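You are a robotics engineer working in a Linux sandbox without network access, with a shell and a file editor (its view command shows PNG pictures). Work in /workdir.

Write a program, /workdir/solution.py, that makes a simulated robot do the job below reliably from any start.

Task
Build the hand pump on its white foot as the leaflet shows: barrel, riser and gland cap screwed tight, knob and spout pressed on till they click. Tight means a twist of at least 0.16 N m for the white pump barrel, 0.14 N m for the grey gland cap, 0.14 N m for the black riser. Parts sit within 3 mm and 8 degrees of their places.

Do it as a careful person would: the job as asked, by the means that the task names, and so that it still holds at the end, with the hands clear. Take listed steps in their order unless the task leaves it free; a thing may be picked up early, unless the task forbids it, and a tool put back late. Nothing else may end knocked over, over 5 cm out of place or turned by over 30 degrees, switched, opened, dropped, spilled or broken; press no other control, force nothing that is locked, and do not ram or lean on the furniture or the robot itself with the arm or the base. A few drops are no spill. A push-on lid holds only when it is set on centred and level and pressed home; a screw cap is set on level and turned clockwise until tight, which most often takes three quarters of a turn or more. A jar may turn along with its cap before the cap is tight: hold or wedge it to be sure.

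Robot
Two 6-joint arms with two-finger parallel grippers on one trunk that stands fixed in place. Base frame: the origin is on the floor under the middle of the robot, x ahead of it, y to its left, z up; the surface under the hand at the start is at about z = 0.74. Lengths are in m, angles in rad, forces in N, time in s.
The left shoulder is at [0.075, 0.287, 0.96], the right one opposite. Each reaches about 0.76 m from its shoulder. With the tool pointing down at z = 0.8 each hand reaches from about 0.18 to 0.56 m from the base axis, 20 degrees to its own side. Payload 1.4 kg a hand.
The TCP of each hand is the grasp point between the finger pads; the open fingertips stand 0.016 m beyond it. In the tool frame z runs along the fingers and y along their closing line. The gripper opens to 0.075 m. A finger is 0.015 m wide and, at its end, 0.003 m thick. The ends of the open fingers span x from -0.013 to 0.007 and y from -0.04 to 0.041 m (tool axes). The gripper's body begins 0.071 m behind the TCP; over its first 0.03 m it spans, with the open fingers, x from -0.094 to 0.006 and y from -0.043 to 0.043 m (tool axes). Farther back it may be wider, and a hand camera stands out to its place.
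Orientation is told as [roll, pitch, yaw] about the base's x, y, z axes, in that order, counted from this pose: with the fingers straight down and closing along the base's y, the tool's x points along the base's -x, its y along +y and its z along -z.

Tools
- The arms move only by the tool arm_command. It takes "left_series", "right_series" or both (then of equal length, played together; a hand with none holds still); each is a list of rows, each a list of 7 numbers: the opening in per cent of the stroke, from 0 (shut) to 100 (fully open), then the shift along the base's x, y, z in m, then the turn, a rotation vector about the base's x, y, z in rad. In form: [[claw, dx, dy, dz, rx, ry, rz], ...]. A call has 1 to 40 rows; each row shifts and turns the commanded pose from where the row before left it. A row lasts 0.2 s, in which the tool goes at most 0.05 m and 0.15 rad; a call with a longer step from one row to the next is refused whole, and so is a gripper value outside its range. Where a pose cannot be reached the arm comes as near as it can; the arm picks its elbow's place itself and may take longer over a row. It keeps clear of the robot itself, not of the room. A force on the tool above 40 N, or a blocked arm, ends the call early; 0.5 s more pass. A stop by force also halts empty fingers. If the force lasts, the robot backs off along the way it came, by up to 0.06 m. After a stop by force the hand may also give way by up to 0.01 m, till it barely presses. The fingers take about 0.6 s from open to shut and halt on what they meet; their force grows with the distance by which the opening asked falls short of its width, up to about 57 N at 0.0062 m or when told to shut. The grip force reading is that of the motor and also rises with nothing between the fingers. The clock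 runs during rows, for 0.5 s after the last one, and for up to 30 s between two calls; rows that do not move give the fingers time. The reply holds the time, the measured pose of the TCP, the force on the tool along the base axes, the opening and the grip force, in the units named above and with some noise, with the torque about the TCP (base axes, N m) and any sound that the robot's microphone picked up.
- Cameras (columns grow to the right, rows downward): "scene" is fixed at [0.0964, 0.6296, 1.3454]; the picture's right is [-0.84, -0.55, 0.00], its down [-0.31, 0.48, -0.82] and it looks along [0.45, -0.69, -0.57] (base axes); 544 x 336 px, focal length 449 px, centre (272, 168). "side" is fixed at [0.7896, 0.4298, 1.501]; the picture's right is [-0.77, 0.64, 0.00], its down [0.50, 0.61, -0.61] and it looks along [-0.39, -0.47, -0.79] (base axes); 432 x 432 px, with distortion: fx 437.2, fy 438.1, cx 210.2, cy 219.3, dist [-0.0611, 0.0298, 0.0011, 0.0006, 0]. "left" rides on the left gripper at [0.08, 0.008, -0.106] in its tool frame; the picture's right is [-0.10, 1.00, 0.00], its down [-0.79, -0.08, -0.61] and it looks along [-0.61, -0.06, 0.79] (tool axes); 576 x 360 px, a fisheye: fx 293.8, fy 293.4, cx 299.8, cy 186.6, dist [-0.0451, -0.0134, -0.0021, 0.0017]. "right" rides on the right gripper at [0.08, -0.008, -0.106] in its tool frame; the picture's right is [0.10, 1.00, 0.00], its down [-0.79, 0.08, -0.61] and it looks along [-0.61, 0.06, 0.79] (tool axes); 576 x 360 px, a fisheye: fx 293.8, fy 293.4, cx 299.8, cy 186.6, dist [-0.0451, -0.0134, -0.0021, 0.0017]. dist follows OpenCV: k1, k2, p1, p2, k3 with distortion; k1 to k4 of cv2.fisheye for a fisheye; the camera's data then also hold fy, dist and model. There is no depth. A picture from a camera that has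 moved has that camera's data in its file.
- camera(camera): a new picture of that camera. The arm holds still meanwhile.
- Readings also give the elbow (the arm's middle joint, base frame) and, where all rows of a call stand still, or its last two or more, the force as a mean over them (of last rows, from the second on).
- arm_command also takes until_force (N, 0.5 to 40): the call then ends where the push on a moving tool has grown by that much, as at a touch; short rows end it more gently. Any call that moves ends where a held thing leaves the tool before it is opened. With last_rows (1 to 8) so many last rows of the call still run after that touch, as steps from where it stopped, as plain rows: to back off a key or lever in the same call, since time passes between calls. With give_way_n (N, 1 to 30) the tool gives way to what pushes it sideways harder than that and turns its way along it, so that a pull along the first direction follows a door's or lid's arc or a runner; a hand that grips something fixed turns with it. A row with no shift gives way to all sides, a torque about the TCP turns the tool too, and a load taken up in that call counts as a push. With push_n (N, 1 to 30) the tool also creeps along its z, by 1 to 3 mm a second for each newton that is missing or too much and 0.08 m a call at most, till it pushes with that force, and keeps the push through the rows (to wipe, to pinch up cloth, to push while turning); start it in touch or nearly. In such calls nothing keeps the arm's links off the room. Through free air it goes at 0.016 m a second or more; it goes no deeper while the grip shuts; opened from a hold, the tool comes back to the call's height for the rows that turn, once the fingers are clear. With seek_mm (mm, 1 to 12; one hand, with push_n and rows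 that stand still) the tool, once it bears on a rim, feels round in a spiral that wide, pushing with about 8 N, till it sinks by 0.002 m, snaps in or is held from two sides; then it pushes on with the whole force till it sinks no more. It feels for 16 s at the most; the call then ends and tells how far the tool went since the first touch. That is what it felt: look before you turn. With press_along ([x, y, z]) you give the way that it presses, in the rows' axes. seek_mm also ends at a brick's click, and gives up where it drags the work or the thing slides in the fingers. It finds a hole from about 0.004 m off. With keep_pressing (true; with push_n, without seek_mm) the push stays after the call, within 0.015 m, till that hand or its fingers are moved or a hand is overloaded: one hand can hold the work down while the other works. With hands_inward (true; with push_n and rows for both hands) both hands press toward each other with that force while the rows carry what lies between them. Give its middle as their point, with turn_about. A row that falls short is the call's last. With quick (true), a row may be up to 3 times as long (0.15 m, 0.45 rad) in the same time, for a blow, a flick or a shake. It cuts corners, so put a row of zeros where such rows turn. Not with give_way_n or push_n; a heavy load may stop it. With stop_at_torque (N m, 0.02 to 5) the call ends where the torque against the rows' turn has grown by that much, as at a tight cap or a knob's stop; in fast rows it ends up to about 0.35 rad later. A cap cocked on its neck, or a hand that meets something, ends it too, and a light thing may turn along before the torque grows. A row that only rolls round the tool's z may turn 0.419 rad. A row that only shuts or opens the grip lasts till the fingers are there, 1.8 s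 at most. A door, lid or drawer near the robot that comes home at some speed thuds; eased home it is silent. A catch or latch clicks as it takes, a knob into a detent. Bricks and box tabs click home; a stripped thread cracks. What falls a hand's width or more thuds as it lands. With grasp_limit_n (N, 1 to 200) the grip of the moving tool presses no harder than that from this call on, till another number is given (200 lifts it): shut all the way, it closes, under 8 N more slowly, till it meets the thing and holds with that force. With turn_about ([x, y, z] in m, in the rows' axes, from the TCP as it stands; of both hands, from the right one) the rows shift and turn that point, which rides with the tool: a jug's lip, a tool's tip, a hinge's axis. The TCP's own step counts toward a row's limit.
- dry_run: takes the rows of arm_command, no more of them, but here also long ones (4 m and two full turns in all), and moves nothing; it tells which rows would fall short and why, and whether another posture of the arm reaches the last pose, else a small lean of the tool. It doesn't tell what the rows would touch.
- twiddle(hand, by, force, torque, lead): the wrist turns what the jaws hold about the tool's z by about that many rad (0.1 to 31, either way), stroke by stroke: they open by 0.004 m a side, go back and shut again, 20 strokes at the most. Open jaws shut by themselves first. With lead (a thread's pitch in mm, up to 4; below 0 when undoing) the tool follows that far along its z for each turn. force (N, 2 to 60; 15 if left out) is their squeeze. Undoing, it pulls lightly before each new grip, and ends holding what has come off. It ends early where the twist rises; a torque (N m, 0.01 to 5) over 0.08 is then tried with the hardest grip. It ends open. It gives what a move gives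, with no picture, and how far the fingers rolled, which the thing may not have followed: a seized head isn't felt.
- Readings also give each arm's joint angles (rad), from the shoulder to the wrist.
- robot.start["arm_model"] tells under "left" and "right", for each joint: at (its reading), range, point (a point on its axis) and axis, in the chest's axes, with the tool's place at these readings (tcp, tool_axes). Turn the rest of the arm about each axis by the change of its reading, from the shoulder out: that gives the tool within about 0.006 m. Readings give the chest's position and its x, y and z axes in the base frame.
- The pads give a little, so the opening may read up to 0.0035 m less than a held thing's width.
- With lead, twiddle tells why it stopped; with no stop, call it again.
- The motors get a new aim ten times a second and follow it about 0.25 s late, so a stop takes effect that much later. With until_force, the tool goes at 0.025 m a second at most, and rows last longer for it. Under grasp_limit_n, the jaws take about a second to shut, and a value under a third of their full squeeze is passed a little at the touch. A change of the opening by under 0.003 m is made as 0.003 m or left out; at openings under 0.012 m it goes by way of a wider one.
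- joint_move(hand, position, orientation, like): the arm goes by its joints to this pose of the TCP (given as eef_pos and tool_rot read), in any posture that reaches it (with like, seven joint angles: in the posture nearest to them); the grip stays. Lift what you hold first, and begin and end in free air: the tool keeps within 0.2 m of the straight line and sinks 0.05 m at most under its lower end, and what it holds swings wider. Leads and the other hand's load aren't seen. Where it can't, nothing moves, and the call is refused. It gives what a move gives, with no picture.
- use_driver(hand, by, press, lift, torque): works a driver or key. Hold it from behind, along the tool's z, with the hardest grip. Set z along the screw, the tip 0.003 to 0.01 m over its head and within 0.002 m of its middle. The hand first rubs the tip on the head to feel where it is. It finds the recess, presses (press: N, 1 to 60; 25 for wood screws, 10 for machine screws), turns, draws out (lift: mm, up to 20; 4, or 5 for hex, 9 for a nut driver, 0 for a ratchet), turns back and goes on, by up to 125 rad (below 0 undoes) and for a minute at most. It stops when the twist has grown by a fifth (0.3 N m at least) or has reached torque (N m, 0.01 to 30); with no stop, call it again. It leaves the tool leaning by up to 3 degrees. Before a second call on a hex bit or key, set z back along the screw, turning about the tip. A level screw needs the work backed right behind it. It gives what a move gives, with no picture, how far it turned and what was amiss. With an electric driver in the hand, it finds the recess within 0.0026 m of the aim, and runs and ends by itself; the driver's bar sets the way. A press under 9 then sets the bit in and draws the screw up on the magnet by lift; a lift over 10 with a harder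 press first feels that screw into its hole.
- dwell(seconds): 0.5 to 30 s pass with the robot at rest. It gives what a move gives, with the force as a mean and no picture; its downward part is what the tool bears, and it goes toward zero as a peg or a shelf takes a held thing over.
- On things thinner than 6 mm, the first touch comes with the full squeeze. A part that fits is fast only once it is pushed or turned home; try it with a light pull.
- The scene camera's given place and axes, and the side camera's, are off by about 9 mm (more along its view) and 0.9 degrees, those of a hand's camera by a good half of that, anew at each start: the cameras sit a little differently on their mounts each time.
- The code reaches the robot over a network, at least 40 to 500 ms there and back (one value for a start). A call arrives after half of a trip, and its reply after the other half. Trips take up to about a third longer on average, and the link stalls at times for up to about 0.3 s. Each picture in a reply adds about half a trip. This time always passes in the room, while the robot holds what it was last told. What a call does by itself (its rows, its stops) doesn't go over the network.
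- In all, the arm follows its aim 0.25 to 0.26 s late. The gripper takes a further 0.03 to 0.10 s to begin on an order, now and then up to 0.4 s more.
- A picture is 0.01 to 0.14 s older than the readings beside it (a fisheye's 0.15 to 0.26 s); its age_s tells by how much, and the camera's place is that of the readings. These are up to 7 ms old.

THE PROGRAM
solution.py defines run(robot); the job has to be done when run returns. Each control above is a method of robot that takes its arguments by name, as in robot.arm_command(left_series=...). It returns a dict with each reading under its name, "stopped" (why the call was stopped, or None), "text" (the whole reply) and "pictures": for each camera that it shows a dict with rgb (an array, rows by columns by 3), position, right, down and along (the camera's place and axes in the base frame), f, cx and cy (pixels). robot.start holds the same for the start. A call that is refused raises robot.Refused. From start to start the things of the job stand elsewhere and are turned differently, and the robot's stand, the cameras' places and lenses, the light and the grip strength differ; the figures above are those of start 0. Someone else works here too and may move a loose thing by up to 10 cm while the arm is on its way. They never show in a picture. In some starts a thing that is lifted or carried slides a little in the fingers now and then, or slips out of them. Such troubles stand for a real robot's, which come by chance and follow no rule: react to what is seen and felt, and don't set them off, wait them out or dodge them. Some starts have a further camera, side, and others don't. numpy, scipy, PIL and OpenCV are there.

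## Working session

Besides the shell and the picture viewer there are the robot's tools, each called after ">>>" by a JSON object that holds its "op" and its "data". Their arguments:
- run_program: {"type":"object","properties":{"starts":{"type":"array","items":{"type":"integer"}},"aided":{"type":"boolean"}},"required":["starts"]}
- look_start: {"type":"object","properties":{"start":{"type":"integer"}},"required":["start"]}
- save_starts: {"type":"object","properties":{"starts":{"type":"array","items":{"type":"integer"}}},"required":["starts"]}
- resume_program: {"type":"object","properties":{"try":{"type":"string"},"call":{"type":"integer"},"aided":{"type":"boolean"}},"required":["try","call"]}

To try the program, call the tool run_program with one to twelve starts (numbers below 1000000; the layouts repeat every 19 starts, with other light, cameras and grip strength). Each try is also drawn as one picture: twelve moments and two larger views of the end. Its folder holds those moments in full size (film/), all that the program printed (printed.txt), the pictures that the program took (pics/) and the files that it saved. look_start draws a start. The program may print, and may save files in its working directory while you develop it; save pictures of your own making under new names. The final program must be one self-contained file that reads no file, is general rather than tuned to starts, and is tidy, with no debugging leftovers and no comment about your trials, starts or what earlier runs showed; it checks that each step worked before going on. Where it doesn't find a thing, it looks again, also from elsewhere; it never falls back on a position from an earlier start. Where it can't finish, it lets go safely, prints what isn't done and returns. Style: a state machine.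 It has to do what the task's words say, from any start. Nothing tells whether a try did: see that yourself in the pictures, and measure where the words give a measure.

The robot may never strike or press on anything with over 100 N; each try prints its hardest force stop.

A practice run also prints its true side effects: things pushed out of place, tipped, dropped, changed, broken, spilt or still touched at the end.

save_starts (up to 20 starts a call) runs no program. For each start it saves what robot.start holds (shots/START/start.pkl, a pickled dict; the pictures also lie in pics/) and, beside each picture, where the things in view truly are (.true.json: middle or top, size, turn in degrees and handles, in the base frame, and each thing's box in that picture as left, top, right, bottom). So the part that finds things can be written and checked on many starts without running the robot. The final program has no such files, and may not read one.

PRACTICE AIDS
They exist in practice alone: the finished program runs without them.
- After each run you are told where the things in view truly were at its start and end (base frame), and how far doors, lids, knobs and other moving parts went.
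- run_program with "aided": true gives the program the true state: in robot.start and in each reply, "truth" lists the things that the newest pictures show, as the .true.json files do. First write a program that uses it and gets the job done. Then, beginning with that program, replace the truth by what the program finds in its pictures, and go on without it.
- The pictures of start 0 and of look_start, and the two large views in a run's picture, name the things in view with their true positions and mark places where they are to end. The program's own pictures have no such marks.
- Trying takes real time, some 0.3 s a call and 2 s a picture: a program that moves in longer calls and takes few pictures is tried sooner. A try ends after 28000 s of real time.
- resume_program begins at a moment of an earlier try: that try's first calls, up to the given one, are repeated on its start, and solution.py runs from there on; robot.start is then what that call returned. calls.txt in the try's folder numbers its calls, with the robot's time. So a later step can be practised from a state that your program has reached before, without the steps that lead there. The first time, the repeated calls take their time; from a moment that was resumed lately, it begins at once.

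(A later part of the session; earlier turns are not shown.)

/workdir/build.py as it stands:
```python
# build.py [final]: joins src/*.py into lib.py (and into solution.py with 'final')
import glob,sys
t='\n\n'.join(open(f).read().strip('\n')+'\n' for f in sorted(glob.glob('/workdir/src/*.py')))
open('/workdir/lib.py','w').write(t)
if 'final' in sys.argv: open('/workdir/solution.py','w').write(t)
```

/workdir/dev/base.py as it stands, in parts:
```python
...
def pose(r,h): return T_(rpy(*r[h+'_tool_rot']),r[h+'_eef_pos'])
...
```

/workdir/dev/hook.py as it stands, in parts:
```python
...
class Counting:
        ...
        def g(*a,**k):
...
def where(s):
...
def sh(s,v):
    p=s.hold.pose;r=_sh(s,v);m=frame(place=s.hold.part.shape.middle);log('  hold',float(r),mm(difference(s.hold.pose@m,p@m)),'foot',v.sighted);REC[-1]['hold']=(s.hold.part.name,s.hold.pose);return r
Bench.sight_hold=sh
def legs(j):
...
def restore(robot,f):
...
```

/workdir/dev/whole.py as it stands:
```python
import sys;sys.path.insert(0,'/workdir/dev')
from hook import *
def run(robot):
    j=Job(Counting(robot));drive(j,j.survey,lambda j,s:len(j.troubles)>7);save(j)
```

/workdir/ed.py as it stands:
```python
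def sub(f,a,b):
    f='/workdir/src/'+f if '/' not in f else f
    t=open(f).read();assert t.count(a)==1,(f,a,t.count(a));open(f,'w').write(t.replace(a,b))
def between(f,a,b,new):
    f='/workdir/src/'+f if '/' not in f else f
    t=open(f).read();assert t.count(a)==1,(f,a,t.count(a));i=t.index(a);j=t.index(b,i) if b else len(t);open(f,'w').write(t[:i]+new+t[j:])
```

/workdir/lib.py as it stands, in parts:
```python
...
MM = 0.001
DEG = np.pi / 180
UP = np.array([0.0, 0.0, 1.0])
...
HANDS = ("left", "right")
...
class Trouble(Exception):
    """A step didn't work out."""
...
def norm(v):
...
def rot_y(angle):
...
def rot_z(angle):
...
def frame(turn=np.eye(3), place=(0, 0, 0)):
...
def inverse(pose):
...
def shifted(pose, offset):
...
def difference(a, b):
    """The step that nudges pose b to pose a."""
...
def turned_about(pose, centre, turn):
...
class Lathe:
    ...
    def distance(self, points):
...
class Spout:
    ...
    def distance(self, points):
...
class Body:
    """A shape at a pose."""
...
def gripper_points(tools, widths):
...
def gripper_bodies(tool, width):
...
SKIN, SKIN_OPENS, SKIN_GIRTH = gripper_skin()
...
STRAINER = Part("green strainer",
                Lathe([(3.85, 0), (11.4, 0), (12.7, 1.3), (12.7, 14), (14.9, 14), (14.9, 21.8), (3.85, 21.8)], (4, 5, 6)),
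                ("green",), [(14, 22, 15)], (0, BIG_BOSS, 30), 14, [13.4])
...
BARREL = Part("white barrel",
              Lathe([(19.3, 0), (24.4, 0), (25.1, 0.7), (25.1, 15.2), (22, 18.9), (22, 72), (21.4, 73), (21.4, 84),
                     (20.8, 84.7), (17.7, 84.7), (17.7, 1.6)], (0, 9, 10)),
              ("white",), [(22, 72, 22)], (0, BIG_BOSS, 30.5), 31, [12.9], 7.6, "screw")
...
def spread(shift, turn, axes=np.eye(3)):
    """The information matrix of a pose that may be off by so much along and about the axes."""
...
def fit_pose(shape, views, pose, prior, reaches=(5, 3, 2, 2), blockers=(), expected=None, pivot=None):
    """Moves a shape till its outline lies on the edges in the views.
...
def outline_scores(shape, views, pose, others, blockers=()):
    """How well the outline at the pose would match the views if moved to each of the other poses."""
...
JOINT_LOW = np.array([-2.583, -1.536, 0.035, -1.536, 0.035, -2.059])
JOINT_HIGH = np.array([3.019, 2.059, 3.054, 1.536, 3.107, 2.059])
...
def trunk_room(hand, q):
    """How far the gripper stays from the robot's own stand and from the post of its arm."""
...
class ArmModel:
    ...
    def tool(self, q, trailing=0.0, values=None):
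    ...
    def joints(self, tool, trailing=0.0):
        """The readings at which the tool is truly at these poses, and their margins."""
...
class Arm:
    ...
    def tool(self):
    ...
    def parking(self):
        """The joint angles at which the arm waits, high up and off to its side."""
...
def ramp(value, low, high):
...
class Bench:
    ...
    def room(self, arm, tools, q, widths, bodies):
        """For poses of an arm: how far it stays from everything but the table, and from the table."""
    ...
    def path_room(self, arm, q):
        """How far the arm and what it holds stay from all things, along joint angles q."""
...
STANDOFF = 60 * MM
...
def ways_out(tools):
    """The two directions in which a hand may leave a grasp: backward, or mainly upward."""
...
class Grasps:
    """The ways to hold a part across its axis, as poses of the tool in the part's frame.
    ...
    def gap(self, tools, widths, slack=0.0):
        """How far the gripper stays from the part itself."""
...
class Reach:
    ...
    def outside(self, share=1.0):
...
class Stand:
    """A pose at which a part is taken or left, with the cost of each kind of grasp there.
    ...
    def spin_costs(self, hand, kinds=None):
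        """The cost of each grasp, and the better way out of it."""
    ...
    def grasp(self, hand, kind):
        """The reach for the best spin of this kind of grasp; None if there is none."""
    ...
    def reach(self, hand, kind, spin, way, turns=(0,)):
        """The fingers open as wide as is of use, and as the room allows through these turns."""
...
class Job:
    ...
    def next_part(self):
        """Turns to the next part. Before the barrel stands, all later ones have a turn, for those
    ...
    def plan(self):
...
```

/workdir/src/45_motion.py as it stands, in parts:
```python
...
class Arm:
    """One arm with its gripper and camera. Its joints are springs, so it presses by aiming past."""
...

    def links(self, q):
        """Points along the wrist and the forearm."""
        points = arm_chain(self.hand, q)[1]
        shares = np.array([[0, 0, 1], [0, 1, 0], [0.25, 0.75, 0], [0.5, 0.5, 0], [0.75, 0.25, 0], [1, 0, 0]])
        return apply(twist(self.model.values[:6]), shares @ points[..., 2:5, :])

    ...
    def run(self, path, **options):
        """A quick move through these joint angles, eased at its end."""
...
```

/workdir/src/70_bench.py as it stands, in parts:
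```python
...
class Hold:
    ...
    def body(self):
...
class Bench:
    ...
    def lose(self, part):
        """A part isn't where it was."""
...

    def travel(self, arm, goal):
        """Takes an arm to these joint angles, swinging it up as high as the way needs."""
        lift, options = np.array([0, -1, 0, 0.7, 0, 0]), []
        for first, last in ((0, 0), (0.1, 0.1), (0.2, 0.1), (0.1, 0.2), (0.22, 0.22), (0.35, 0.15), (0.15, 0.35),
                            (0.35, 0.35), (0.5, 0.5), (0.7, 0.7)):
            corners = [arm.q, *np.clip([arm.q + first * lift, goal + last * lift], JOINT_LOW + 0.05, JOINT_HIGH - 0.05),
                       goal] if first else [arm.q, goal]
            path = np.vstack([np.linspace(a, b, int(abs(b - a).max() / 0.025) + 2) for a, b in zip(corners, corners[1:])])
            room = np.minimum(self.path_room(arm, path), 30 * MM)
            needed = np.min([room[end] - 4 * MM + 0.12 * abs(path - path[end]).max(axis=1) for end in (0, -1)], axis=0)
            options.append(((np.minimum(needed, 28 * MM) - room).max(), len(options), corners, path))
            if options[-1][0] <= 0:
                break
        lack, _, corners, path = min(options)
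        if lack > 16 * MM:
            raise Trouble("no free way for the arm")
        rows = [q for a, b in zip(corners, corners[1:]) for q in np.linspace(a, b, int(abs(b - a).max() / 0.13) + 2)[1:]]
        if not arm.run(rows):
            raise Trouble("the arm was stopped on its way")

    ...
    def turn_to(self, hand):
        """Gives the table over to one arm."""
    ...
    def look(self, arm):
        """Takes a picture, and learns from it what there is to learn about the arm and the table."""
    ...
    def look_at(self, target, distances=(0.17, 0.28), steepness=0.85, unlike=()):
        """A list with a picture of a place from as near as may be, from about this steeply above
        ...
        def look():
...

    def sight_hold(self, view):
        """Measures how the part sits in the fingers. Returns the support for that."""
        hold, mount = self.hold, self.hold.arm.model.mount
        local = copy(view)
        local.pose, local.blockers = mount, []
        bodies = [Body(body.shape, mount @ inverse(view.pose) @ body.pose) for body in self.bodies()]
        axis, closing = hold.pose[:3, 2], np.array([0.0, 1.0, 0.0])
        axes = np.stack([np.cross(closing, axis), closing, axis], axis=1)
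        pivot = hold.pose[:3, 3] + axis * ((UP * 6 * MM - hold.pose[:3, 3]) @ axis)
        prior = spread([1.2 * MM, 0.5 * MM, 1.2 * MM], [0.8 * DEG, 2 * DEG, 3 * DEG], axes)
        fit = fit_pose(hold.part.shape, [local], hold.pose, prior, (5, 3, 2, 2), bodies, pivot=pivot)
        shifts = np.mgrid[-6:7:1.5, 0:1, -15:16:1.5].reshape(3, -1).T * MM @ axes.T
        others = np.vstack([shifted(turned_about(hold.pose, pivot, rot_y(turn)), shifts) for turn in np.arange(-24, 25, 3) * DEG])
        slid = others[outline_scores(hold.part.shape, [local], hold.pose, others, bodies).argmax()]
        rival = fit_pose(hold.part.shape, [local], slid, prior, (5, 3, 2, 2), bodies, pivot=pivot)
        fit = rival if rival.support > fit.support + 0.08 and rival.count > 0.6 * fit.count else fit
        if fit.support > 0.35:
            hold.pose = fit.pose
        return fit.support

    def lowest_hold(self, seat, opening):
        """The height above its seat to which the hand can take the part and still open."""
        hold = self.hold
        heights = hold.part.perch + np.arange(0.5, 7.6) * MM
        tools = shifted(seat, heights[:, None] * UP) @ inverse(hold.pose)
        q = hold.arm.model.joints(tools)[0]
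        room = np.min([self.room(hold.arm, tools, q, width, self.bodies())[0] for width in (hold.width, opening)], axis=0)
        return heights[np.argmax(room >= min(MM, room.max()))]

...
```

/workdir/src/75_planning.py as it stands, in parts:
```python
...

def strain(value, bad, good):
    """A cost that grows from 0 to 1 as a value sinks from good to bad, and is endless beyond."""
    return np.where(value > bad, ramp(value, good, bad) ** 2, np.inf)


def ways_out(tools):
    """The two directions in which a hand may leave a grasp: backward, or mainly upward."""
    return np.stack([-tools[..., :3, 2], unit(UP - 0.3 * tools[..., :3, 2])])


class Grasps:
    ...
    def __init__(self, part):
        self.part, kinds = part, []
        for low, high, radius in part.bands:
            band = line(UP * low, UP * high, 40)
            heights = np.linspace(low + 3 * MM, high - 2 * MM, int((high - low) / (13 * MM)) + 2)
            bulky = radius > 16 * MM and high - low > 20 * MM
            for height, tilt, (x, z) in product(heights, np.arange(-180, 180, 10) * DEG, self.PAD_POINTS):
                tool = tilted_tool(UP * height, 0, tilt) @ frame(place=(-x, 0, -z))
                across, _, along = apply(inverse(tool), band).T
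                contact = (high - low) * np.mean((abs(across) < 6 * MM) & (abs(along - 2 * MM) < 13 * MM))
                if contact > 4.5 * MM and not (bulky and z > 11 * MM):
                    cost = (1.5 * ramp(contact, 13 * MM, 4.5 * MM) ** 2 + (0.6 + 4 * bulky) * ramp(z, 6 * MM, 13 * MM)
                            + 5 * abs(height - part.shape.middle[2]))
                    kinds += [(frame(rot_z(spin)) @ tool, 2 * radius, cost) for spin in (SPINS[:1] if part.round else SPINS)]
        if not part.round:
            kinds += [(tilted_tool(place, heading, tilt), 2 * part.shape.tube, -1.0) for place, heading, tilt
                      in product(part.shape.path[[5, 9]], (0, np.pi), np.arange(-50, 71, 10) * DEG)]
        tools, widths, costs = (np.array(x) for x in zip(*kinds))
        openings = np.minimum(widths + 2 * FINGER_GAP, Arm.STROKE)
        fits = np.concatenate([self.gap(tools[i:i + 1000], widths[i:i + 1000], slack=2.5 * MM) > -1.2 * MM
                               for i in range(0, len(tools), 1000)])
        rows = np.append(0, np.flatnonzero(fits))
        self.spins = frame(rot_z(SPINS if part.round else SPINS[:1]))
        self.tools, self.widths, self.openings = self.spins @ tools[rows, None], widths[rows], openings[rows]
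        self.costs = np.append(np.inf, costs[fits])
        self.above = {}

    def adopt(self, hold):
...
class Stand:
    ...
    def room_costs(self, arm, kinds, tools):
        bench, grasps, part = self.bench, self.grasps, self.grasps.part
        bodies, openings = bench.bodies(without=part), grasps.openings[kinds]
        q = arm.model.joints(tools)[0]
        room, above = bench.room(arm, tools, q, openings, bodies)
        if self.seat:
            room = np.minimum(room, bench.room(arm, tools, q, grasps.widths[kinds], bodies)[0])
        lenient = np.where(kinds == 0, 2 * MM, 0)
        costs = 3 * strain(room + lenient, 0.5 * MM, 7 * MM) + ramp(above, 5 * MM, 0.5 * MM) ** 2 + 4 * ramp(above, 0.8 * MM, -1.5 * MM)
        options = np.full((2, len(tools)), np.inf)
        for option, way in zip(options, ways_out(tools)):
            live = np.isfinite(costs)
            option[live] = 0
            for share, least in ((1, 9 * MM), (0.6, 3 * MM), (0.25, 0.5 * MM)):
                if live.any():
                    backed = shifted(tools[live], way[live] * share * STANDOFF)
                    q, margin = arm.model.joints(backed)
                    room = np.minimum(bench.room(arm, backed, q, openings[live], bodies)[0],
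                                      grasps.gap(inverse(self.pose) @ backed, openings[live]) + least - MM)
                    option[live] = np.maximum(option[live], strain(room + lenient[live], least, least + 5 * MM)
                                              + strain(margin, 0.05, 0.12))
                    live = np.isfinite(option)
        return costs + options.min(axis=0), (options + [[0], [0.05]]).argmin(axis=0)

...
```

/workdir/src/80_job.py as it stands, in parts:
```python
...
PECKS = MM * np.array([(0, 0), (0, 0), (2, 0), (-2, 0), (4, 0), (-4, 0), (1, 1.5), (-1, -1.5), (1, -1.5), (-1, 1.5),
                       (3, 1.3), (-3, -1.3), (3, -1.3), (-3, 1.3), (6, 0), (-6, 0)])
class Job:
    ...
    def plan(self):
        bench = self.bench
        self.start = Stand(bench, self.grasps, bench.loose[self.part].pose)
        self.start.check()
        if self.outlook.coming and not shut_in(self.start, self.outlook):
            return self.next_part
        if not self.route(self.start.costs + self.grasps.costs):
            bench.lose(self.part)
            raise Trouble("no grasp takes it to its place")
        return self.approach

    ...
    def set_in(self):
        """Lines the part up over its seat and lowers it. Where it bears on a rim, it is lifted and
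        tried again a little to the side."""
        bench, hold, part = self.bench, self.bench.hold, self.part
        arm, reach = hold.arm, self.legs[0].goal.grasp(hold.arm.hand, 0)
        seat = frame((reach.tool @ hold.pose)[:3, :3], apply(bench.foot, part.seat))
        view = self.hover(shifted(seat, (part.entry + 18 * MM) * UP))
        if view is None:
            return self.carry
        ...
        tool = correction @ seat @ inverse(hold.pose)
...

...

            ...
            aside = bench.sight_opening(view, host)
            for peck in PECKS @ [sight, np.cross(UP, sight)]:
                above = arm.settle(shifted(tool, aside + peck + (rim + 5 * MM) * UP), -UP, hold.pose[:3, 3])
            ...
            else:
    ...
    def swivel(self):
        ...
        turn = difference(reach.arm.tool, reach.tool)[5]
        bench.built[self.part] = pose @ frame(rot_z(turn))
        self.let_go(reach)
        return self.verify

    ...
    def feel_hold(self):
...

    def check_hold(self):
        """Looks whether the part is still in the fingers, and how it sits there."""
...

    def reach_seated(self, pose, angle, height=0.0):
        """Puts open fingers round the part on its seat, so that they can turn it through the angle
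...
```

View /workdir/v/a.png

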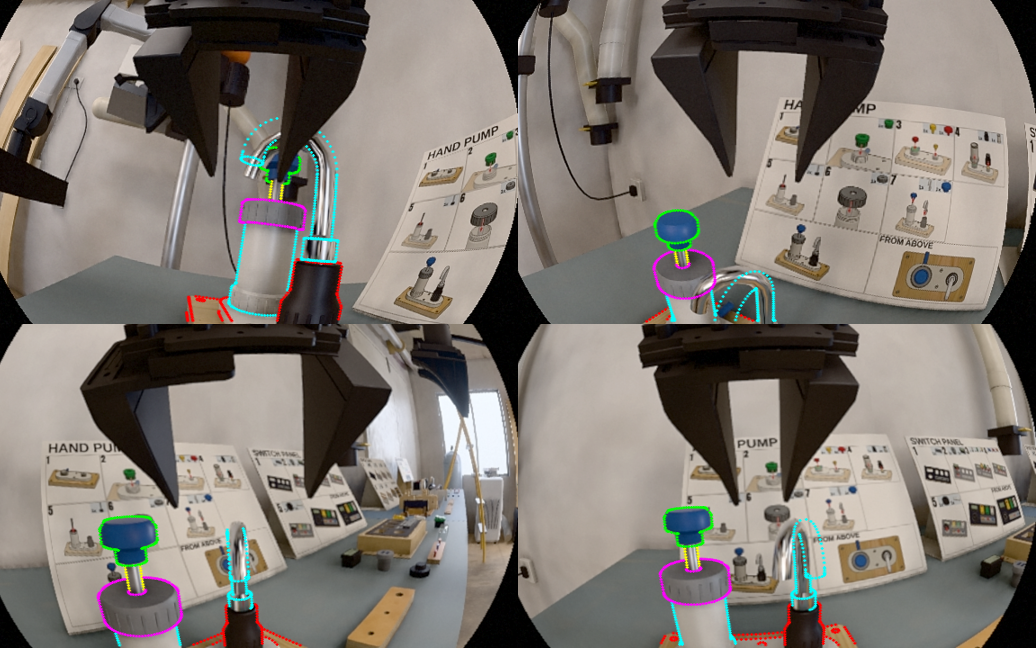

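```bash
cd /workdir && cat > e.py <<'EOF'
from ed import *
sub('80_job.py','''        bench.built[self.part] = pose @ frame(rot_z(turn))
''','''        bench.built[self.part], reach.way = pose @ frame(rot_z(turn)), rot_z(turn) @ reach.way
''')
between('70_bench.py','    def sight_hold(','    def lowest_hold(','''    def sight_hold(self, views):
        """Measures how the part sits in the fingers, from the picture of the hand that holds it and
        any of the other hand. Returns the support for that."""
        hold = self.hold
        to_tool = hold.arm.model.mount @ inverse(views[0].pose)
        bodies = [Body(body.shape, to_tool @ body.pose) for body in self.bodies()]
        views = [copy(view) for view in views]
        for view in views:
            view.pose, view.blockers = to_tool @ view.pose, [] if view is views[0] else gripper_bodies(frame(), hold.arm.width)
        axis, closing = hold.pose[:3, 2], np.array([0.0, 1.0, 0.0])
        axes = np.stack([np.cross(closing, axis), closing, axis], axis=1)
        pivot = hold.pose[:3, 3] + axis * ((UP * 6 * MM - hold.pose[:3, 3]) @ axis)
        prior = spread([1.2 * MM, 0.5 * MM, 1.2 * MM], [0.8 * DEG, 2 * DEG, 3 * DEG], axes) / len(views) ** 2
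        fit = fit_pose(hold.part.shape, views, hold.pose, prior, (5, 3, 2, 2), bodies, pivot=pivot)
        shifts = np.mgrid[-6:7:1.5, 0:1, -15:16:1.5].reshape(3, -1).T * MM @ axes.T
        others = np.vstack([shifted(turned_about(hold.pose, pivot, rot_y(turn)), shifts) for turn in np.arange(-24, 25, 3) * DEG])
        slid = others[outline_scores(hold.part.shape, views, hold.pose, others, bodies).argmax()]
        rival = fit_pose(hold.part.shape, views, slid, prior, (5, 3, 2, 2), bodies, pivot=pivot)
        margin = 0.08 if len(views) == 1 else 0.0
        fit = rival if rival.support > fit.support + margin and rival.count > 0.6 * fit.count else fit
        if fit.support > 0.35:
            hold.pose = fit.pose
        return fit.support

''')
between('80_job.py','    def check_hold(','    def reach_seated(','''    def check_hold(self, from_aside=False):
        """Looks whether the part is still in the fingers, and how it sits there. The hand's own
        camera tells little about depth; the other hand can make up for that."""
        bench, arm = self.bench, self.bench.hold.arm
        self.feel_hold()
        views = [bench.look(arm)]
        if from_aside:
            views += bench.look_at(bench.hold.body().pose[:3, 3], (0.17, 0.32), 0.45, views)
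            bench.turn_to(arm.hand)
        bench.sight_hold(views)
        return views[0]

    def hover(self, pose, from_aside=False):
        """Carries the part to this pose. Returns the picture from there, or None if the part sits
        so differently in the fingers that the plan has to be made anew."""
        hold = self.bench.hold
        before = hold.pose
        self.bench.travel(hold.arm, hold.arm.model.joints(pose @ inverse(before))[0])
        view = self.check_hold(from_aside)
        slide = difference(hold.pose, before)
        return view if norm(slide[:3]) < 3.5 * MM and norm(slide[3:]) < 4 * DEG else None

''')
sub('80_job.py','''        view = self.hover(shifted(seat, (part.entry + 18 * MM) * UP))
''','''        wary = bool(self.troubles) or not part.round
        view = self.hover(shifted(seat, (part.entry + 18 * MM) * UP), from_aside=wary)
''')
sub('80_job.py','''            for peck in PECKS @ [sight, np.cross(UP, sight)]:''','''            for peck in PECKS[:None if wary else 8] @ [sight, np.cross(UP, sight)]:''')
sub('/workdir/dev/hook.py',"""'foot',v.sighted);REC[-1]['hold']=(s.hold.part.name,s.hold.pose);return r""","""'foot',[x.sighted for x in v]);REC[-len(v)]['hold']=(s.hold.part.name,s.hold.pose);return r""")
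EOF
python e.py && python build.py && cat dev/p5.py | head -30; python dev/p5.py 035_start8/0 STRAINER; grep -B2 -A6 "no free way" runs/035_start5/log.txt | head -24 | cut -c1-150
```

```text
import os;os.chdir('/tmp')
from hook import *
j=restore(None,'/workdir/runs/'+sys.argv[1]);b=j.bench
np.set_printoptions(precision=2,suppress=True,linewidth=200)
print('foot',b.foot[:2,3])
for name in sys.argv[2:]:
    p=globals()[name];g=Grasps(p)
    if p not in b.loose: print(name,'not known');continue
    later=b.foresee(PARTS[:PARTS.index(p)])
    print(name,apply(b.loose[p].pose,p.shape.middle).round(3),b.loose[p].pose[:3,2],len(g.costs))
    tau=np.arctan2(g.tools[:,0,0,2],-g.tools[:,0,2,2])/DEG
    def T(s): return sorted(set(int(x) for x in tau[np.isfinite(s.costs+g.costs).any(0)].round())) if p.round else ''
    s=Stand(b,g,b.loose[p].pose);print(' start reach',np.isfinite(s.costs).sum(1),s.costs.min(1),T(s));s.check();print(' start room',np.isfinite(s.costs).sum(1),s.costs.min(1),T(s))
    s2=Stand(later,g,b.loose[p].pose);s2.check();print(' later room',np.isfinite(s2.costs).sum(1),s2.costs.min(1),T(s2))
    t=seat_stands(later,g)[0];t.check();print(' seat',np.isfinite(t.costs).sum(1),t.costs.min(1),T(t))
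    R=relay_stands(later,g);print(' relays',len(R),sorted(set((round(r.pose[0,3],1),round(r.pose[1,3],1)) for r in R)).__len__())
    for k,rest in enumerate(p.rests):
        Q=[r for r in R if abs(r.pose[2,2]-rest[2,2])<.01]
        if Q and p.round:
            c=np.min([r.costs for r in Q],axis=(0,1));print('  rest %.0f reach'%(np.arccos(np.clip(rest[2,2],-1,1))/DEG),sorted(set(int(x) for x in tau[np.isfinite(c+g.costs)].round())))
H=b.ground.heights;im=cv2.applyColorMap(np.clip(H*2000,0,255).astype(np.uint8),cv2.COLORMAP_VIRIDIS)
im[b.ground.inside]=(90,90,90)
for B in b.bodies():
    i=b.ground.index(apply(B.pose,np.vstack(B.shape.lumps)));im[i]=(0,0,255)
cv2.imwrite('/workdir/v/a.png',cv2.resize(im[::-1,::-1],None,fx=2,fy=2,interpolation=0))
[133] CK 3f
[133] APPROACH barrel  |l t-40 z62 ->seat
[134] TROUBLE no free way for the arm
[134] RECOVER barrel 
[134] APPROACH barrel  |l t-40 z62 ->seat
[134] TROUBLE no free way for the arm
[134] RECOVER barrel 
[134] APPROACH barrel  |l t-40 z62 ->seat
[134] TROUBLE no free way for the arm
[134] RECOVER barrel 
[134] APPROACH barrel  |l t-40 z62 ->seat
[134] TROUBLE no free way for the arm
[134] RECOVER barrel 
[134] APPROACH barrel  |l t-60 z67 ->0(0.39,0.06) |l t30 z33 ->seat
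[139]   settle [-0.9  0.1 -0.3] 
[143]   grip 38 42.6 33
[144]   straight [-2.5  1.5 -3.2]
[145]   hold 0.663 [ 0.4  0.1  0.7 -0.2  0.1 -0.2] foot TrueTraceback (most recent call last):
  File "/workdir/dev/p5.py", line 3, in <module>
    j=restore(None,'/workdir/runs/'+sys.argv[1]);b=j.bench
  File "/workdir/dev/hook.py", line 105, in restore
    j,NC[0]=pickle.load(open(f,'rb'));j.robot=robot;byname={p.name:p for p in PARTS};b=j.bench
                        ~~~~^^^^^^^^
FileNotFoundError: [Errno 2] No such file or directory: '/workdir/runs/035_start8/0'
```

```bash
cd /workdir && python dev/p5.py 035_start8/0.ck STRAINER; python dev/p5.py 035_start9/3f.ck BARREL; cat > dev/t.py <<'EOF'
import os;os.chdir('/tmp')
from hook import *
np.set_printoptions(precision=2,suppress=True,linewidth=200)
j=restore(None,'/workdir/runs/035_start5/3f.ck');b=j.bench
j.next_part();j.plan();leg=j.legs[0];r=j.start.grasp(leg.hand,leg.kind);arm=r.arm
for a in b.arms.values(): print(a.hand,a.q,a.tool[:3,3],a.parking())
oth=b.arms['right'];oth.q=oth.aim=oth.parking()
goal=arm.model.joints(r.outside())[0];print(goal,r.outside()[:3,3],r.way)
lift=np.array([0, -1, 0, 0.7, 0, 0])
for first,last in ((0,0),(.1,.1),(.2,.2),(.35,.35),(.7,.7)):
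    corners = [arm.q, *np.clip([arm.q + first * lift, goal + last * lift], JOINT_LOW + 0.05, JOINT_HIGH - 0.05),goal]
    path = np.vstack([np.linspace(a, c, 8) for a, c in zip(corners, corners[1:])]);T=arm.model.tool(path)
    print(first,(b.path_room(arm,path)*1e3).round().astype(int));print('   trunk',(trunk_room('left',path)*1e3).round().astype(int))
EOF
python dev/t.py
```

```text
foot [ 0.47 -0.14]
STRAINER [ 0.66 -0.06  0.75] [-0. -0.  1.] 433
 start reach [ 0 16] [inf  0.] [40, 50]
 start room [0 1] [inf 7.2] [40]
 later room [0 1] [inf 7.2] [40]
 seat [49 99] [0. 0.] [-60, -50, -40, -30, -20, -10, 0, 10, 20, 30, 40, 50, 60, 70]
 relays 158 11
  rest 0 reach [-40, -30, -20, -10, 0, 10, 20, 30, 40, 50]
  rest 80 reach [-120, -110, -100, -90, -80, -70, -60, -50, -40, -30, 40, 50, 60, 70, 80, 90, 100, 110, 120, 130]
  rest 180 reach [-180, -170, -160, -150, -140, -130, 150, 160, 170]
foot [0.49 0.08]
BARREL [0.56 0.05 0.76] [-0.04  1.   -0.05] 397
 start reach [128  57] [0.12 0.13] [-120, -110, -100, -90, -80, -70, -60, -50, -40, 50, 60, 70, 80, 90, 100, 110, 120, 130, 140, 150]
 start room [0 0] [inf inf] []
 later room [0 0] [inf inf] []
 seat [189  76] [0. 0.] [-70, -60, -50, -40, -30, -20, -10, 0, 10, 20, 30, 40, 50, 60, 70, 80]
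 relays 106 16
  rest 0 reach [-60, -50, -40, -30, -20, -10, 0, 10, 20, 30, 40, 50, 60, 70]
  rest 93 reach [-130, -120, -110, -100, -90, -80, -70, -60, -50, -40, 50, 60, 70, 80, 90, 100, 110, 120, 130, 140, 150]
  rest 180 reach [-180, -170, -160, -150, -140, -130, 120, 130, 140, 150, 160, 170]
left [-0.24  0.12  1.5   1.37  1.5  -0.22] [0.32 0.37 1.03] [-0.23  0.12  1.5   1.36  1.51 -0.22]
right [ 0.54  0.52  1.8   0.21  1.39 -0.84] [ 0.44 -0.06  0.85] [-0.24  0.12  1.49  1.3   1.5  -0.24]
[ 0.1   0.52  2.14 -0.35  1.11 -0.69] [0.49 0.2  0.82] [-0.16  0.13  0.98]
0 [ 48  48  48  48  48  48  48  48  48  -2  -5 -10 -10 -10  -1  14  14  14  14  14  14  14  14  14]
   trunk [125 125 125 125 125 125 125 125 125 141 146 143 170 193 206 200 200 200 200 200 200 200 200 200]
0.1 [ 48  57  57  57  57  57  57  57  57  27   4   4 -10 -10  -1  14  14  14  17  14  14  14  14  14]
   trunk [125 128 132 128 124 121 124 128 128 118 154 133 159 186 199 196 196 197 198 198 199 199 200 200]
0.2 [ 48  57  57  57  57  57  57  57  57  57  26  25  -1 -10  -1  14  14  14  14  14  14  14  14  14]
   trunk [125 131 125 124 130 135 141 146 146 118 135 152 147 178 189 190 190 192 194 196 197 198 199 200]
0.35 [48 57 57 57 57 57 57 57 57 57 57 57 57  6 -4 14 14 14 14 14 14 14 14 14]
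   trunk [125 129 124 133 142 149 147 146 146 126 111 151 151 164 193 175 175 181 186 190 194 196 199 200]
0.7 [48 57 57 57 57 57 57 57 57 57 57 57 57 57 57 48 48 24 14 14 14 14 14 14]
   trunk [125 123 139 153 151 142 135 148 148 151 141 114 129 167 156 172 172 190 190 186 181 190 196 200]
```

```bash
cd /workdir && python dev/p5.py 035_start8/0.ck >/dev/null; cp v/a.png /tmp/a1.png; python dev/p5.py 035_start5/3f.ck >/dev/null; cp v/a.png /tmp/a2.png; python dev/p5.py 035_start9/3f.ck > /dev/null; python -c "
import cv2,numpy as np
I=[cv2.imread(f) for f in ('/tmp/a1.png','/tmp/a2.png','v/a.png')];print(I[0].shape)
o=np.hstack(I);s=1300/o.shape[1];cv2.imwrite('v/a.png',cv2.resize(o,None,fx=s,fy=s,interpolation=cv2.INTER_AREA))"; cat src/55_colours.py | sed -n 45,102p
```

```text
(480, 700, 3)


class Ground:
    """The heights of all that stands about and is no known body, in a grid laid out by the foot.
    Space is free where a camera has seen the bare table through it, except low over the next work
    place to the right, where grey things may pass for table."""
    CELL, LAYER, TOP, NEIGHBOUR = 3 * MM, 6 * MM, 0.24, 0.37
    CORNER, SIZE = np.array([-0.39, -0.57, 0.0]), (240, 350)
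    LEVELS = np.array([0, 6, 12, 18, 24, 30, 42, 54, 72, 96, 120, 150, 192]) * MM

    def __init__(self, foot):
        self.corner = foot @ frame(place=self.CORNER)
        self.cells = apply(self.corner, np.moveaxis(np.indices((*self.SIZE, 1))[..., 0], 0, -1) * self.CELL)
        self.free = np.full(self.SIZE, self.TOP)
        self.heights = self.inside = self.field = None

    def index(self, points):
        spots = np.rint(apply(inverse(self.corner), points)[..., :2] / self.CELL).astype(int)
        return np.clip(spots[..., 0], 0, self.SIZE[0] - 1), np.clip(spots[..., 1], 0, self.SIZE[1] - 1)

    def carve(self, view):
        bare = (cv2.erode(view.classes["table"], np.ones((3, 3), np.uint8)) > 0) & ~view.silhouette(view.blockers, 4)
        for level in self.LEVELS:
            left = (self.free > level) & (norm(self.cells - view.eye) < 0.48)
            self.free[left] = np.where(bare[view.index(view.project(self.cells[left] + UP * level))], level, self.free[left])

    def on_table(self):
        """The cells short of the table's front edge and its left end, and those that lie in the
        open air next to these."""
        table = ndimage.binary_opening(self.free == 0, np.ones((5, 5)))
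        rows, cols = np.indices(self.SIZE)
        behind = rows - np.percentile(table.argmax(axis=0)[table.any(axis=0)], 25)
        within = cols[:, ::-1] - np.percentile(table[:, ::-1].argmax(axis=1)[table.any(axis=1)], 25)
        return np.minimum(behind, within) > 7, (behind < 6) | ((within < 4) & (within > -16))

    def update(self, views, bodies):
        """Works out the heights of what these bodies don't explain in the views, and the distance
        to them from each point above the table."""
        suspect, covered = np.zeros(self.SIZE, bool), np.zeros(self.SIZE, bool)
        for view in views:
            spots = view.index(view.project(self.cells))
            seen = (view.usable & ~view.silhouette(view.blockers, 4))[spots] & (norm(self.cells - view.eye) < 0.48)
            known = view.silhouette(bodies, 4)[spots]
            covered |= seen & known
            suspect |= seen & ~known & (view.classes["table"][spots] == 0)
        inside, air = self.on_table()
        solid = ndimage.binary_opening((self.free > 0) & (suspect | ~covered) & ~air, np.ones((5, 5)))
        self.heights = np.where(solid, ndimage.median_filter(self.free, 3) + MM, 0)
        apart = np.min([norm(self.cells - apply(body.pose, body.shape.middle)) - body.shape.bound for body in bodies], axis=0)
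        beyond = -self.CORNER[1] - np.arange(self.SIZE[1]) * self.CELL - self.NEIGHBOUR
        self.heights = np.maximum(self.heights, 40 * MM * ((beyond > 0) & (apart > 15 * MM) & ~air))
        self.inside = inside & ~solid & (beyond < -35 * MM)
        empty = np.arange(0, self.TOP + 2 * self.LAYER, self.LAYER) >= self.heights[..., None]
        self.field = ndimage.distance_transform_edt(empty, (self.CELL, self.CELL, self.LAYER)).astype(np.float32)

    def distance(self, points):
        layer = np.clip((points[..., 2] - TABLE_Z) / self.LAYER + 0.5, 0, self.field.shape[2] - 1).astype(int)
        return self.field[(*self.index(points), layer)] + np.maximum(points[..., 2] - TABLE_Z - self.TOP, 0)
```

View /workdir/v/a.png

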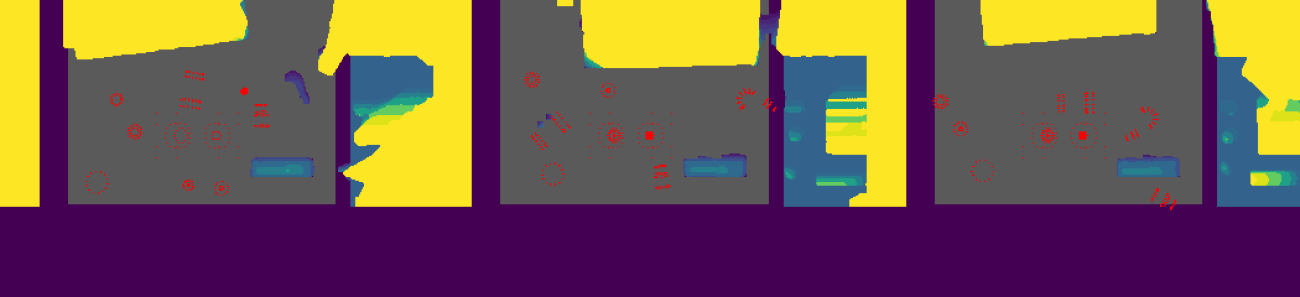

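```bash
cd /workdir && cat > dev/t.py <<'EOF'
import os;os.chdir('/tmp')
from hook import *
np.set_printoptions(precision=1,suppress=True,linewidth=200)
for ck,p,n in (('035_start8/0.ck',STRAINER,10),('035_start9/3f.ck',BARREL,8)):
    j=restore(None,'/workdir/runs/'+ck);b=j.bench;g=Grasps(p);s=Stand(b,g,b.loose[p].pose);bodies=b.bodies(without=p)
    R=[]
    for h in HANDS:
        arm=b.arms[h];c=s.spin_costs(h)[0];k,sp=np.nonzero(np.isfinite(c+g.costs[:,None]))
        if not len(k): continue
        T=s.pose@g.tools[k,sp];q,m=arm.model.joints(T);room,ab=b.room(arm,T,q,g.openings[k],bodies)
        out=[]
        for w in ways_out(T):
            o=[]
            for sh in (1,.6,.25):
                B=shifted(T,w*sh*STANDOFF);q2,m2=arm.model.joints(B);o+=[m2*100,b.room(arm,B,q2,g.openings[k],bodies)[0]*1e3,g.gap(inverse(s.pose)@B,g.openings[k])*1e3]
            out.append(np.array(o).T)
        for i in np.argsort(-np.minimum(room,.01)-m*.01)[:n//2]: print(h,'tilt %.0f'%(np.arccos(-T[i,2,2])/DEG),'m %.1f room %.1f ab %.1f'%(m[i]*100,room[i]*1e3,ab[i]*1e3),out[0][i],out[1][i][[0,1,2,4,7]])
EOF
python dev/t.py
```

```text
right tilt 40 m 6.1 room 1.4 ab 12.9 [43.5 31.8 31.8 29.5 22.1 25.8 16.1 11.8  9. ] [ 9.8 31.8 31.8 31.8 15.4]
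right tilt 40 m 7.6 room -1.0 ab 10.6 [44.7 31.5 31.8 30.8 14.8 25.4 17.6  6.1  9.6] [11.5 31.9 31.8 27.6  8.5]
right tilt 40 m 8.4 room -1.2 ab 10.6 [45.9 31.8 31.8 31.8 19.5 25.4 18.5  9.6  9.6] [12.4 31.8 31.8 31.6 12.9]
right tilt 40 m 6.2 room -1.2 ab 9.9 [43.9 31.8 31.8 29.8 19.2 23.7 16.3  8.8  8.6] [10.3 31.8 31.8 31.8 12.4]
right tilt 50 m 32.5 room -3.8 ab 12.4 [72.1  3.5 39.8 57.2 -6.2 24.7 43.2 -0.2  9. ] [39.4 23.3 31.8  1.9 -7.4]
left tilt 45 m 93.3 room -2.6 ab 7.6 [89.5 15.9 24.5 91.1  4.3 11.2 92.4  0.2  5.4] [92.4 31.8 29.6 19.7  4.4]
left tilt 45 m 93.6 room -2.7 ab 4.8 [89.8 14.5 21.6 91.3  3.1  9.4 92.6 -2.6  5.4] [92.7 31.8 26.6 20.3  1.6]
left tilt 45 m 92.2 room -3.0 ab 7.1 [87.  15.9 25.  89.9  3.2 11.2 91.2 -0.4  5.4] [91.3 31.8 29.6 16.9  3.8]
left tilt 45 m 92.4 room -3.0 ab 4.2 [87.6 13.5 22.2 90.2  0.4  9.4 91.5 -3.2  5.4] [91.5 31.8 26.6 16.1  1. ]
right tilt 53 m 92.4 room -5.7 ab 1.4 [87.2 16.7 18.1 89.4  4.8  5.6 91.2 -3.1  3.8] [91.2 31.1 19.9 18.5  2.5]
right tilt 53 m 93.8 room -6.2 ab 0.8 [89.  12.  15.2 91.1  4.2  7.7 92.8 -3.7  5.4] [92.8 30.5 22.  17.5  2. ]
right tilt 46 m 82.9 room -5.2 ab 1.1 [91.7 13.7 21.  93.   8.  11.2 92.  -2.8  5.4] [87.7 31.1 22.8 17.6  1.6]
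right tilt 39 m 72.4 room -4.3 ab 2.1 [94.4 19.5 26.2 92.2  8.7 10.2 81.  -2.9  5.6] [75.2 31.8 22.2 19.7  1.8]
```

```bash
cd /workdir && cat > e.py <<'EOF'
from ed import *
between('70_bench.py','    def travel(','            path = np.vstack([np.linspace(a, b, int(abs(b - a).max() / 0.025)','''    def travel(self, arm, goal):
        """Takes an arm to these joint angles, by the least detour that leaves it room."""
        options = []
        ways = [np.array([arm.q, first, last, goal]) for first, last in product(arm.detours(arm.q), arm.detours(goal))]
        for corners in sorted(ways, key=lambda way: abs(way[[1, 2]] - way[[0, 3]]).max(axis=1).sum()):
''')
sub('70_bench.py','''        rows = [q for a, b in zip(corners, corners[1:]) for q in np.linspace(a, b, int(abs(b - a).max() / 0.13) + 2)[1:]]
        if not arm.run(rows):''','''        rows = [q for a, b in zip(corners, corners[1:]) for q in np.linspace(a, b, int(np.ceil(abs(b - a).max() / 0.13)) + 1)[1:]]
        if not arm.run(rows or [goal]):''')
sub('45_motion.py','''    def links(self, q):''','''    def detours(self, q):
        """These joint angles, and others near them with the hand swung up, raised or drawn back."""
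        tool, swing = self.model.tool(q), np.outer([0.1, 0.22, 0.35, 0.5, 0.7], [0, -1, 0, 0.7, 0, 0])
        moved, margins = self.model.joints(shifted(tool, np.array([0.06 * UP, 0.14 * UP, -0.06 * tool[:3, 2]])))
        return [q, *np.clip(q + swing, JOINT_LOW + 0.05, JOINT_HIGH - 0.05), *moved[margins > 0.05]]

    def links(self, q):''')
between('75_planning.py','def strain(','def ways_out(','''def strain(value, bad, good, slack=0.0):
    """A cost that grows from 0 to 1 as a value sinks from good to bad, grows on through the slack,
    and is endless beyond."""
    return np.where(value > bad - slack, (np.maximum(good - value, 0) / (good - bad)) ** 2, np.inf)


''')
sub('75_planning.py','''        self.costs = np.append(np.inf, costs[fits])
        self.above = {}
''','''        self.costs = np.append(np.inf, costs[fits])
        self.above, self.daring = {}, 0.0  # by how much the gripper may cut into its safety margin
''')
sub('75_planning.py','''        costs = 3 * strain(room + lenient, 0.5 * MM, 7 * MM) + ramp(above, 5 * MM, 0.5 * MM) ** 2 + 4 * ramp(above, 0.8 * MM, -1.5 * MM)
''','''        costs = (3 * strain(room + lenient, 0.5 * MM, 7 * MM, grasps.daring)
                 + ramp(above, 5 * MM, 0.5 * MM) ** 2 + 4 * ramp(above, 0.8 * MM, -1.5 * MM))
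''')
sub('75_planning.py','''                    room = np.minimum(bench.room(arm, backed, q, openings[live], bodies)[0],
                                      grasps.gap(inverse(self.pose) @ backed, openings[live]) + least - MM)
                    option[live] = np.maximum(option[live], strain(room + lenient[live], least, least + 5 * MM)
                                              + strain(margin, 0.05, 0.12))
''','''                    room = bench.room(arm, backed, q, openings[live], bodies)[0] + lenient[live]
                    gap = grasps.gap(inverse(self.pose) @ backed, openings[live]) + lenient[live]
                    cramp = np.maximum(strain(room, least, least + 5 * MM, grasps.daring), strain(gap, MM, 6 * MM))
                    option[live] = np.maximum(option[live], cramp + strain(margin, 0.05, 0.12))
''')
sub('80_job.py','''            bench.lose(self.part)
            raise Trouble("no grasp takes it to its place")''','''            bench.lose(self.part)
            self.grasps.daring = min(self.grasps.daring + 2 * MM, 6 * MM)
            raise Trouble("no grasp takes it to its place")''')
EOF
python e.py && python build.py && sed -n '/def travel/,/def park/p' src/70_bench.py && cat > dev/t.py <<'EOF'
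import os;os.chdir('/tmp')
from hook import *
np.set_printoptions(precision=2,suppress=True,linewidth=200)
j=restore(None,'/workdir/runs/035_start5/3f.ck');b=j.bench
j.next_part();j.plan();leg=j.legs[0];r=j.start.grasp(leg.hand,leg.kind);arm=r.arm
oth=b.arms['right'];oth.q=oth.aim=oth.parking()
goal=arm.model.joints(r.outside())[0]
Arm.run=lambda s,rows: print(len(rows),(b.path_room(s,np.array(rows))*1e3).round()) or True
t=time.time();b.travel(arm,goal);print(time.time()-t)
for ck in ('035_start8/0.ck','035_start9/3f.ck'):
  for d in (0,2,4):
    j=restore(None,'/workdir/runs/'+ck);j.next_part();j.grasps.daring=d*MM
    try: j.plan();print(d,legs(j))
    except Trouble as e: print(d,e)
EOF
python dev/t.py
```

```text
    def travel(self, arm, goal):
        """Takes an arm to these joint angles, by the least detour that leaves it room."""
        options = []
        ways = [np.array([arm.q, first, last, goal]) for first, last in product(arm.detours(arm.q), arm.detours(goal))]
        for corners in sorted(ways, key=lambda way: abs(way[[1, 2]] - way[[0, 3]]).max(axis=1).sum()):
            path = np.vstack([np.linspace(a, b, int(abs(b - a).max() / 0.025) + 2) for a, b in zip(corners, corners[1:])])
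            room = np.minimum(self.path_room(arm, path), 30 * MM)
            needed = np.min([room[end] - 4 * MM + 0.12 * abs(path - path[end]).max(axis=1) for end in (0, -1)], axis=0)
            options.append(((np.minimum(needed, 28 * MM) - room).max(), len(options), corners, path))
            if options[-1][0] <= 0:
                break
        lack, _, corners, path = min(options)
        if lack > 16 * MM:
            raise Trouble("no free way for the arm")
        rows = [q for a, b in zip(corners, corners[1:]) for q in np.linspace(a, b, int(np.ceil(abs(b - a).max() / 0.13)) + 1)[1:]]
        if not arm.run(rows or [goal]):
            raise Trouble("the arm was stopped on its way")

    def park(self, arm):Traceback (most recent call last):
  File "/workdir/dev/t.py", line 9, in <module>
    t=time.time();b.travel(arm,goal);print(time.time()-t)
                  ~~~~~~~~^^^^^^^^^^
  File "/workdir/lib.py", line 1493, in travel
    raise Trouble("no free way for the arm")
lib.Trouble: no free way for the arm
```

```bash
cd /workdir && cat > dev/t.py <<'EOF'
import os;os.chdir('/tmp')
from hook import *
np.set_printoptions(precision=2,suppress=True,linewidth=200)
j=restore(None,'/workdir/runs/035_start5/3f.ck');b=j.bench
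j.next_part();j.plan();leg=j.legs[0];r=j.start.grasp(leg.hand,leg.kind);arm=r.arm
oth=b.arms['right'];oth.q=oth.aim=oth.parking()
goal=arm.model.joints(r.outside())[0]
for d in arm.detours(goal):
    P=np.linspace(goal,d,12);print((b.path_room(arm,P)*1e3).round().astype(int))
P=np.linspace(goal,arm.detours(goal)[3],12);q=P[b.path_room(arm,P).argmin()]
G=gripper_points(arm.model.tool(q),.075);d=b.distance(G,b.bodies())-SKIN_GIRTH;L=arm.links(q)
print(d.min(),G[d.argmin()],L,b.distance(L,b.bodies()),b.foot[:3,3])
EOF
python dev/t.py
```

```text
[14 14 14 14 14 14 14 14 14 14 14 14]
[14 14 14 14 14 14 14 17 17 17 14 14]
[14 14 14 17 17 14 14 14 14 14 14 14]
[14 14 17 14 14 14 14 14 14 14 14 14]
[14 14 14 14 14 14 14 14 14 14 14 14]
[14 17 14 14 14 14 14 14 14 17 33 48]
[14 14 17 17 17 17 17 17 17 17 14 14]
[14 17 17 17 17 17 17 17 17 17 17 14]
[ 14  14  11   8   5   2  -1  -4  -7 -10 -10 -10]
0.014000000208616255 [0.41 0.34 0.82] [[0.39 0.26 0.95]
 [0.34 0.27 1.  ]
 [0.3  0.27 1.05]
 [0.26 0.28 1.1 ]
 [0.22 0.28 1.14]
 [0.17 0.29 1.19]] [0.08 0.08 0.08 0.08 0.08 0.08] [ 0.51 -0.02  0.74]
```

```bash
cd /workdir && cat > e.py <<'EOF'
from ed import *
between('70_bench.py','            needed = np.min([room[end]','        rows = [q for a, b in zip(corners','''            wanted = np.min([room[end] - 4 * MM + 0.12 * abs(path - path[end]).max(axis=1) for end in (0, -1)], axis=0)
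            if (room > np.minimum(wanted - 14 * MM, 8 * MM)).all():
                options.append(((np.minimum(wanted, 28 * MM) - room).max(), len(options), corners))
                if options[-1][0] <= 0.1 * MM * len(options):
                    break
        if not options:
            raise Trouble("no free way for the arm")
        corners = min(options)[2]
''')
EOF
python e.py && python build.py && cat > dev/t.py <<'EOF'
import os;os.chdir('/tmp')
from hook import *
np.set_printoptions(precision=2,suppress=True,linewidth=200)
j=restore(None,'/workdir/runs/035_start5/3f.ck');b=j.bench
j.next_part();j.plan();leg=j.legs[0];r=j.start.grasp(leg.hand,leg.kind);arm=r.arm
oth=b.arms['right'];oth.q=oth.aim=oth.parking()
goal=arm.model.joints(r.outside())[0]
Arm.run=lambda s,rows: print(len(rows),(b.path_room(s,np.array(rows))*1e3).round()) or True
t=time.time();b.travel(arm,goal);print(time.time()-t)
for ck in ('035_start8/0.ck','035_start9/3f.ck'):
  for d in (0,2,4):
    j=restore(None,'/workdir/runs/'+ck);j.next_part();j.grasps.daring=d*MM
    try: j.plan();print(d,legs(j))
    except Trouble as e: print(d,e)
EOF
python dev/t.py
```

```text
16 [31. 25. 28. 44. 57. 57. 57. 50. 45. 48. 20. 14. 14. 14. 14. 14.]
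0.4352865219116211
0  |r t40 z17 ->seat
2  |r t40 z17 ->seat
4  |r t40 z17 ->seat
0 no grasp takes it to its place
2  |l t-80 z34 ->93(0.60,0.25) |l t-50 z41 ->seat
4  |l t-60 z31 ->seat
```

```bash
cd /workdir && cp dev/whole.py solution.py && cat dev/sm.py | head -30
```

```text
# sm.py run...: short digest of the logs
import sys,glob,re
for r in sys.argv[1:]:
  for f in sorted(glob.glob('/workdir/runs/%s*/log.txt'%r)):
    o=[];pk=0;st=0;L=open(f).read().split('\n')
    for l in L:
        m=re.match(r'\[(\d+)\] +(.*)',l)
        if not m:
            if l.strip(): o.append('\n   !'+l[:150])
            continue
        n,t=m.groups();t=re.sub(' +',' ',t)
        if t.startswith('in '): pk+=1;continue
        if t.startswith('tw'): st+=1;continue
        if pk and t.split()[0].isupper() and not t.startswith(('STOP','SOUND')): o.append('p%d'%pk);pk=0
        if st and t.split()[0].isupper(): o.append('s%d'%st);st=0
        if t.startswith('foot'): o.append(' '.join(x[1:] for x in t.split()[3:] if x.startswith('0.')))
        elif t.startswith('CK'): o.append('#'+t[3:])
        elif t.startswith(('TROUBLE','NOTE')): o.append('[%s %s]'%(n,t.split(' ',1)[1][:28]))
        elif t.startswith('SET_DOWN'): o.append('dn') if o[-1]!='dn' else 0
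        elif t.startswith(('PUT_BACK','SWIVEL')): o.append(t.split()[0].lower())
        elif t.startswith('hunt'): o.append('hunt:'+' '.join(t.split('[')[0].split()[-2:]))
        elif t.startswith('STOP'): o.append('<%s %s>'%(n,t.split('):')[-1][:22].strip())) if 'blocked' not in t else o.append('b')
        elif t.startswith('SOUND'): o.append('*'+t.split()[-1])
        elif t.startswith(('END','Trace')): o.append(t[:60])
    print(f.split('/')[-2],' '.join(o))
```

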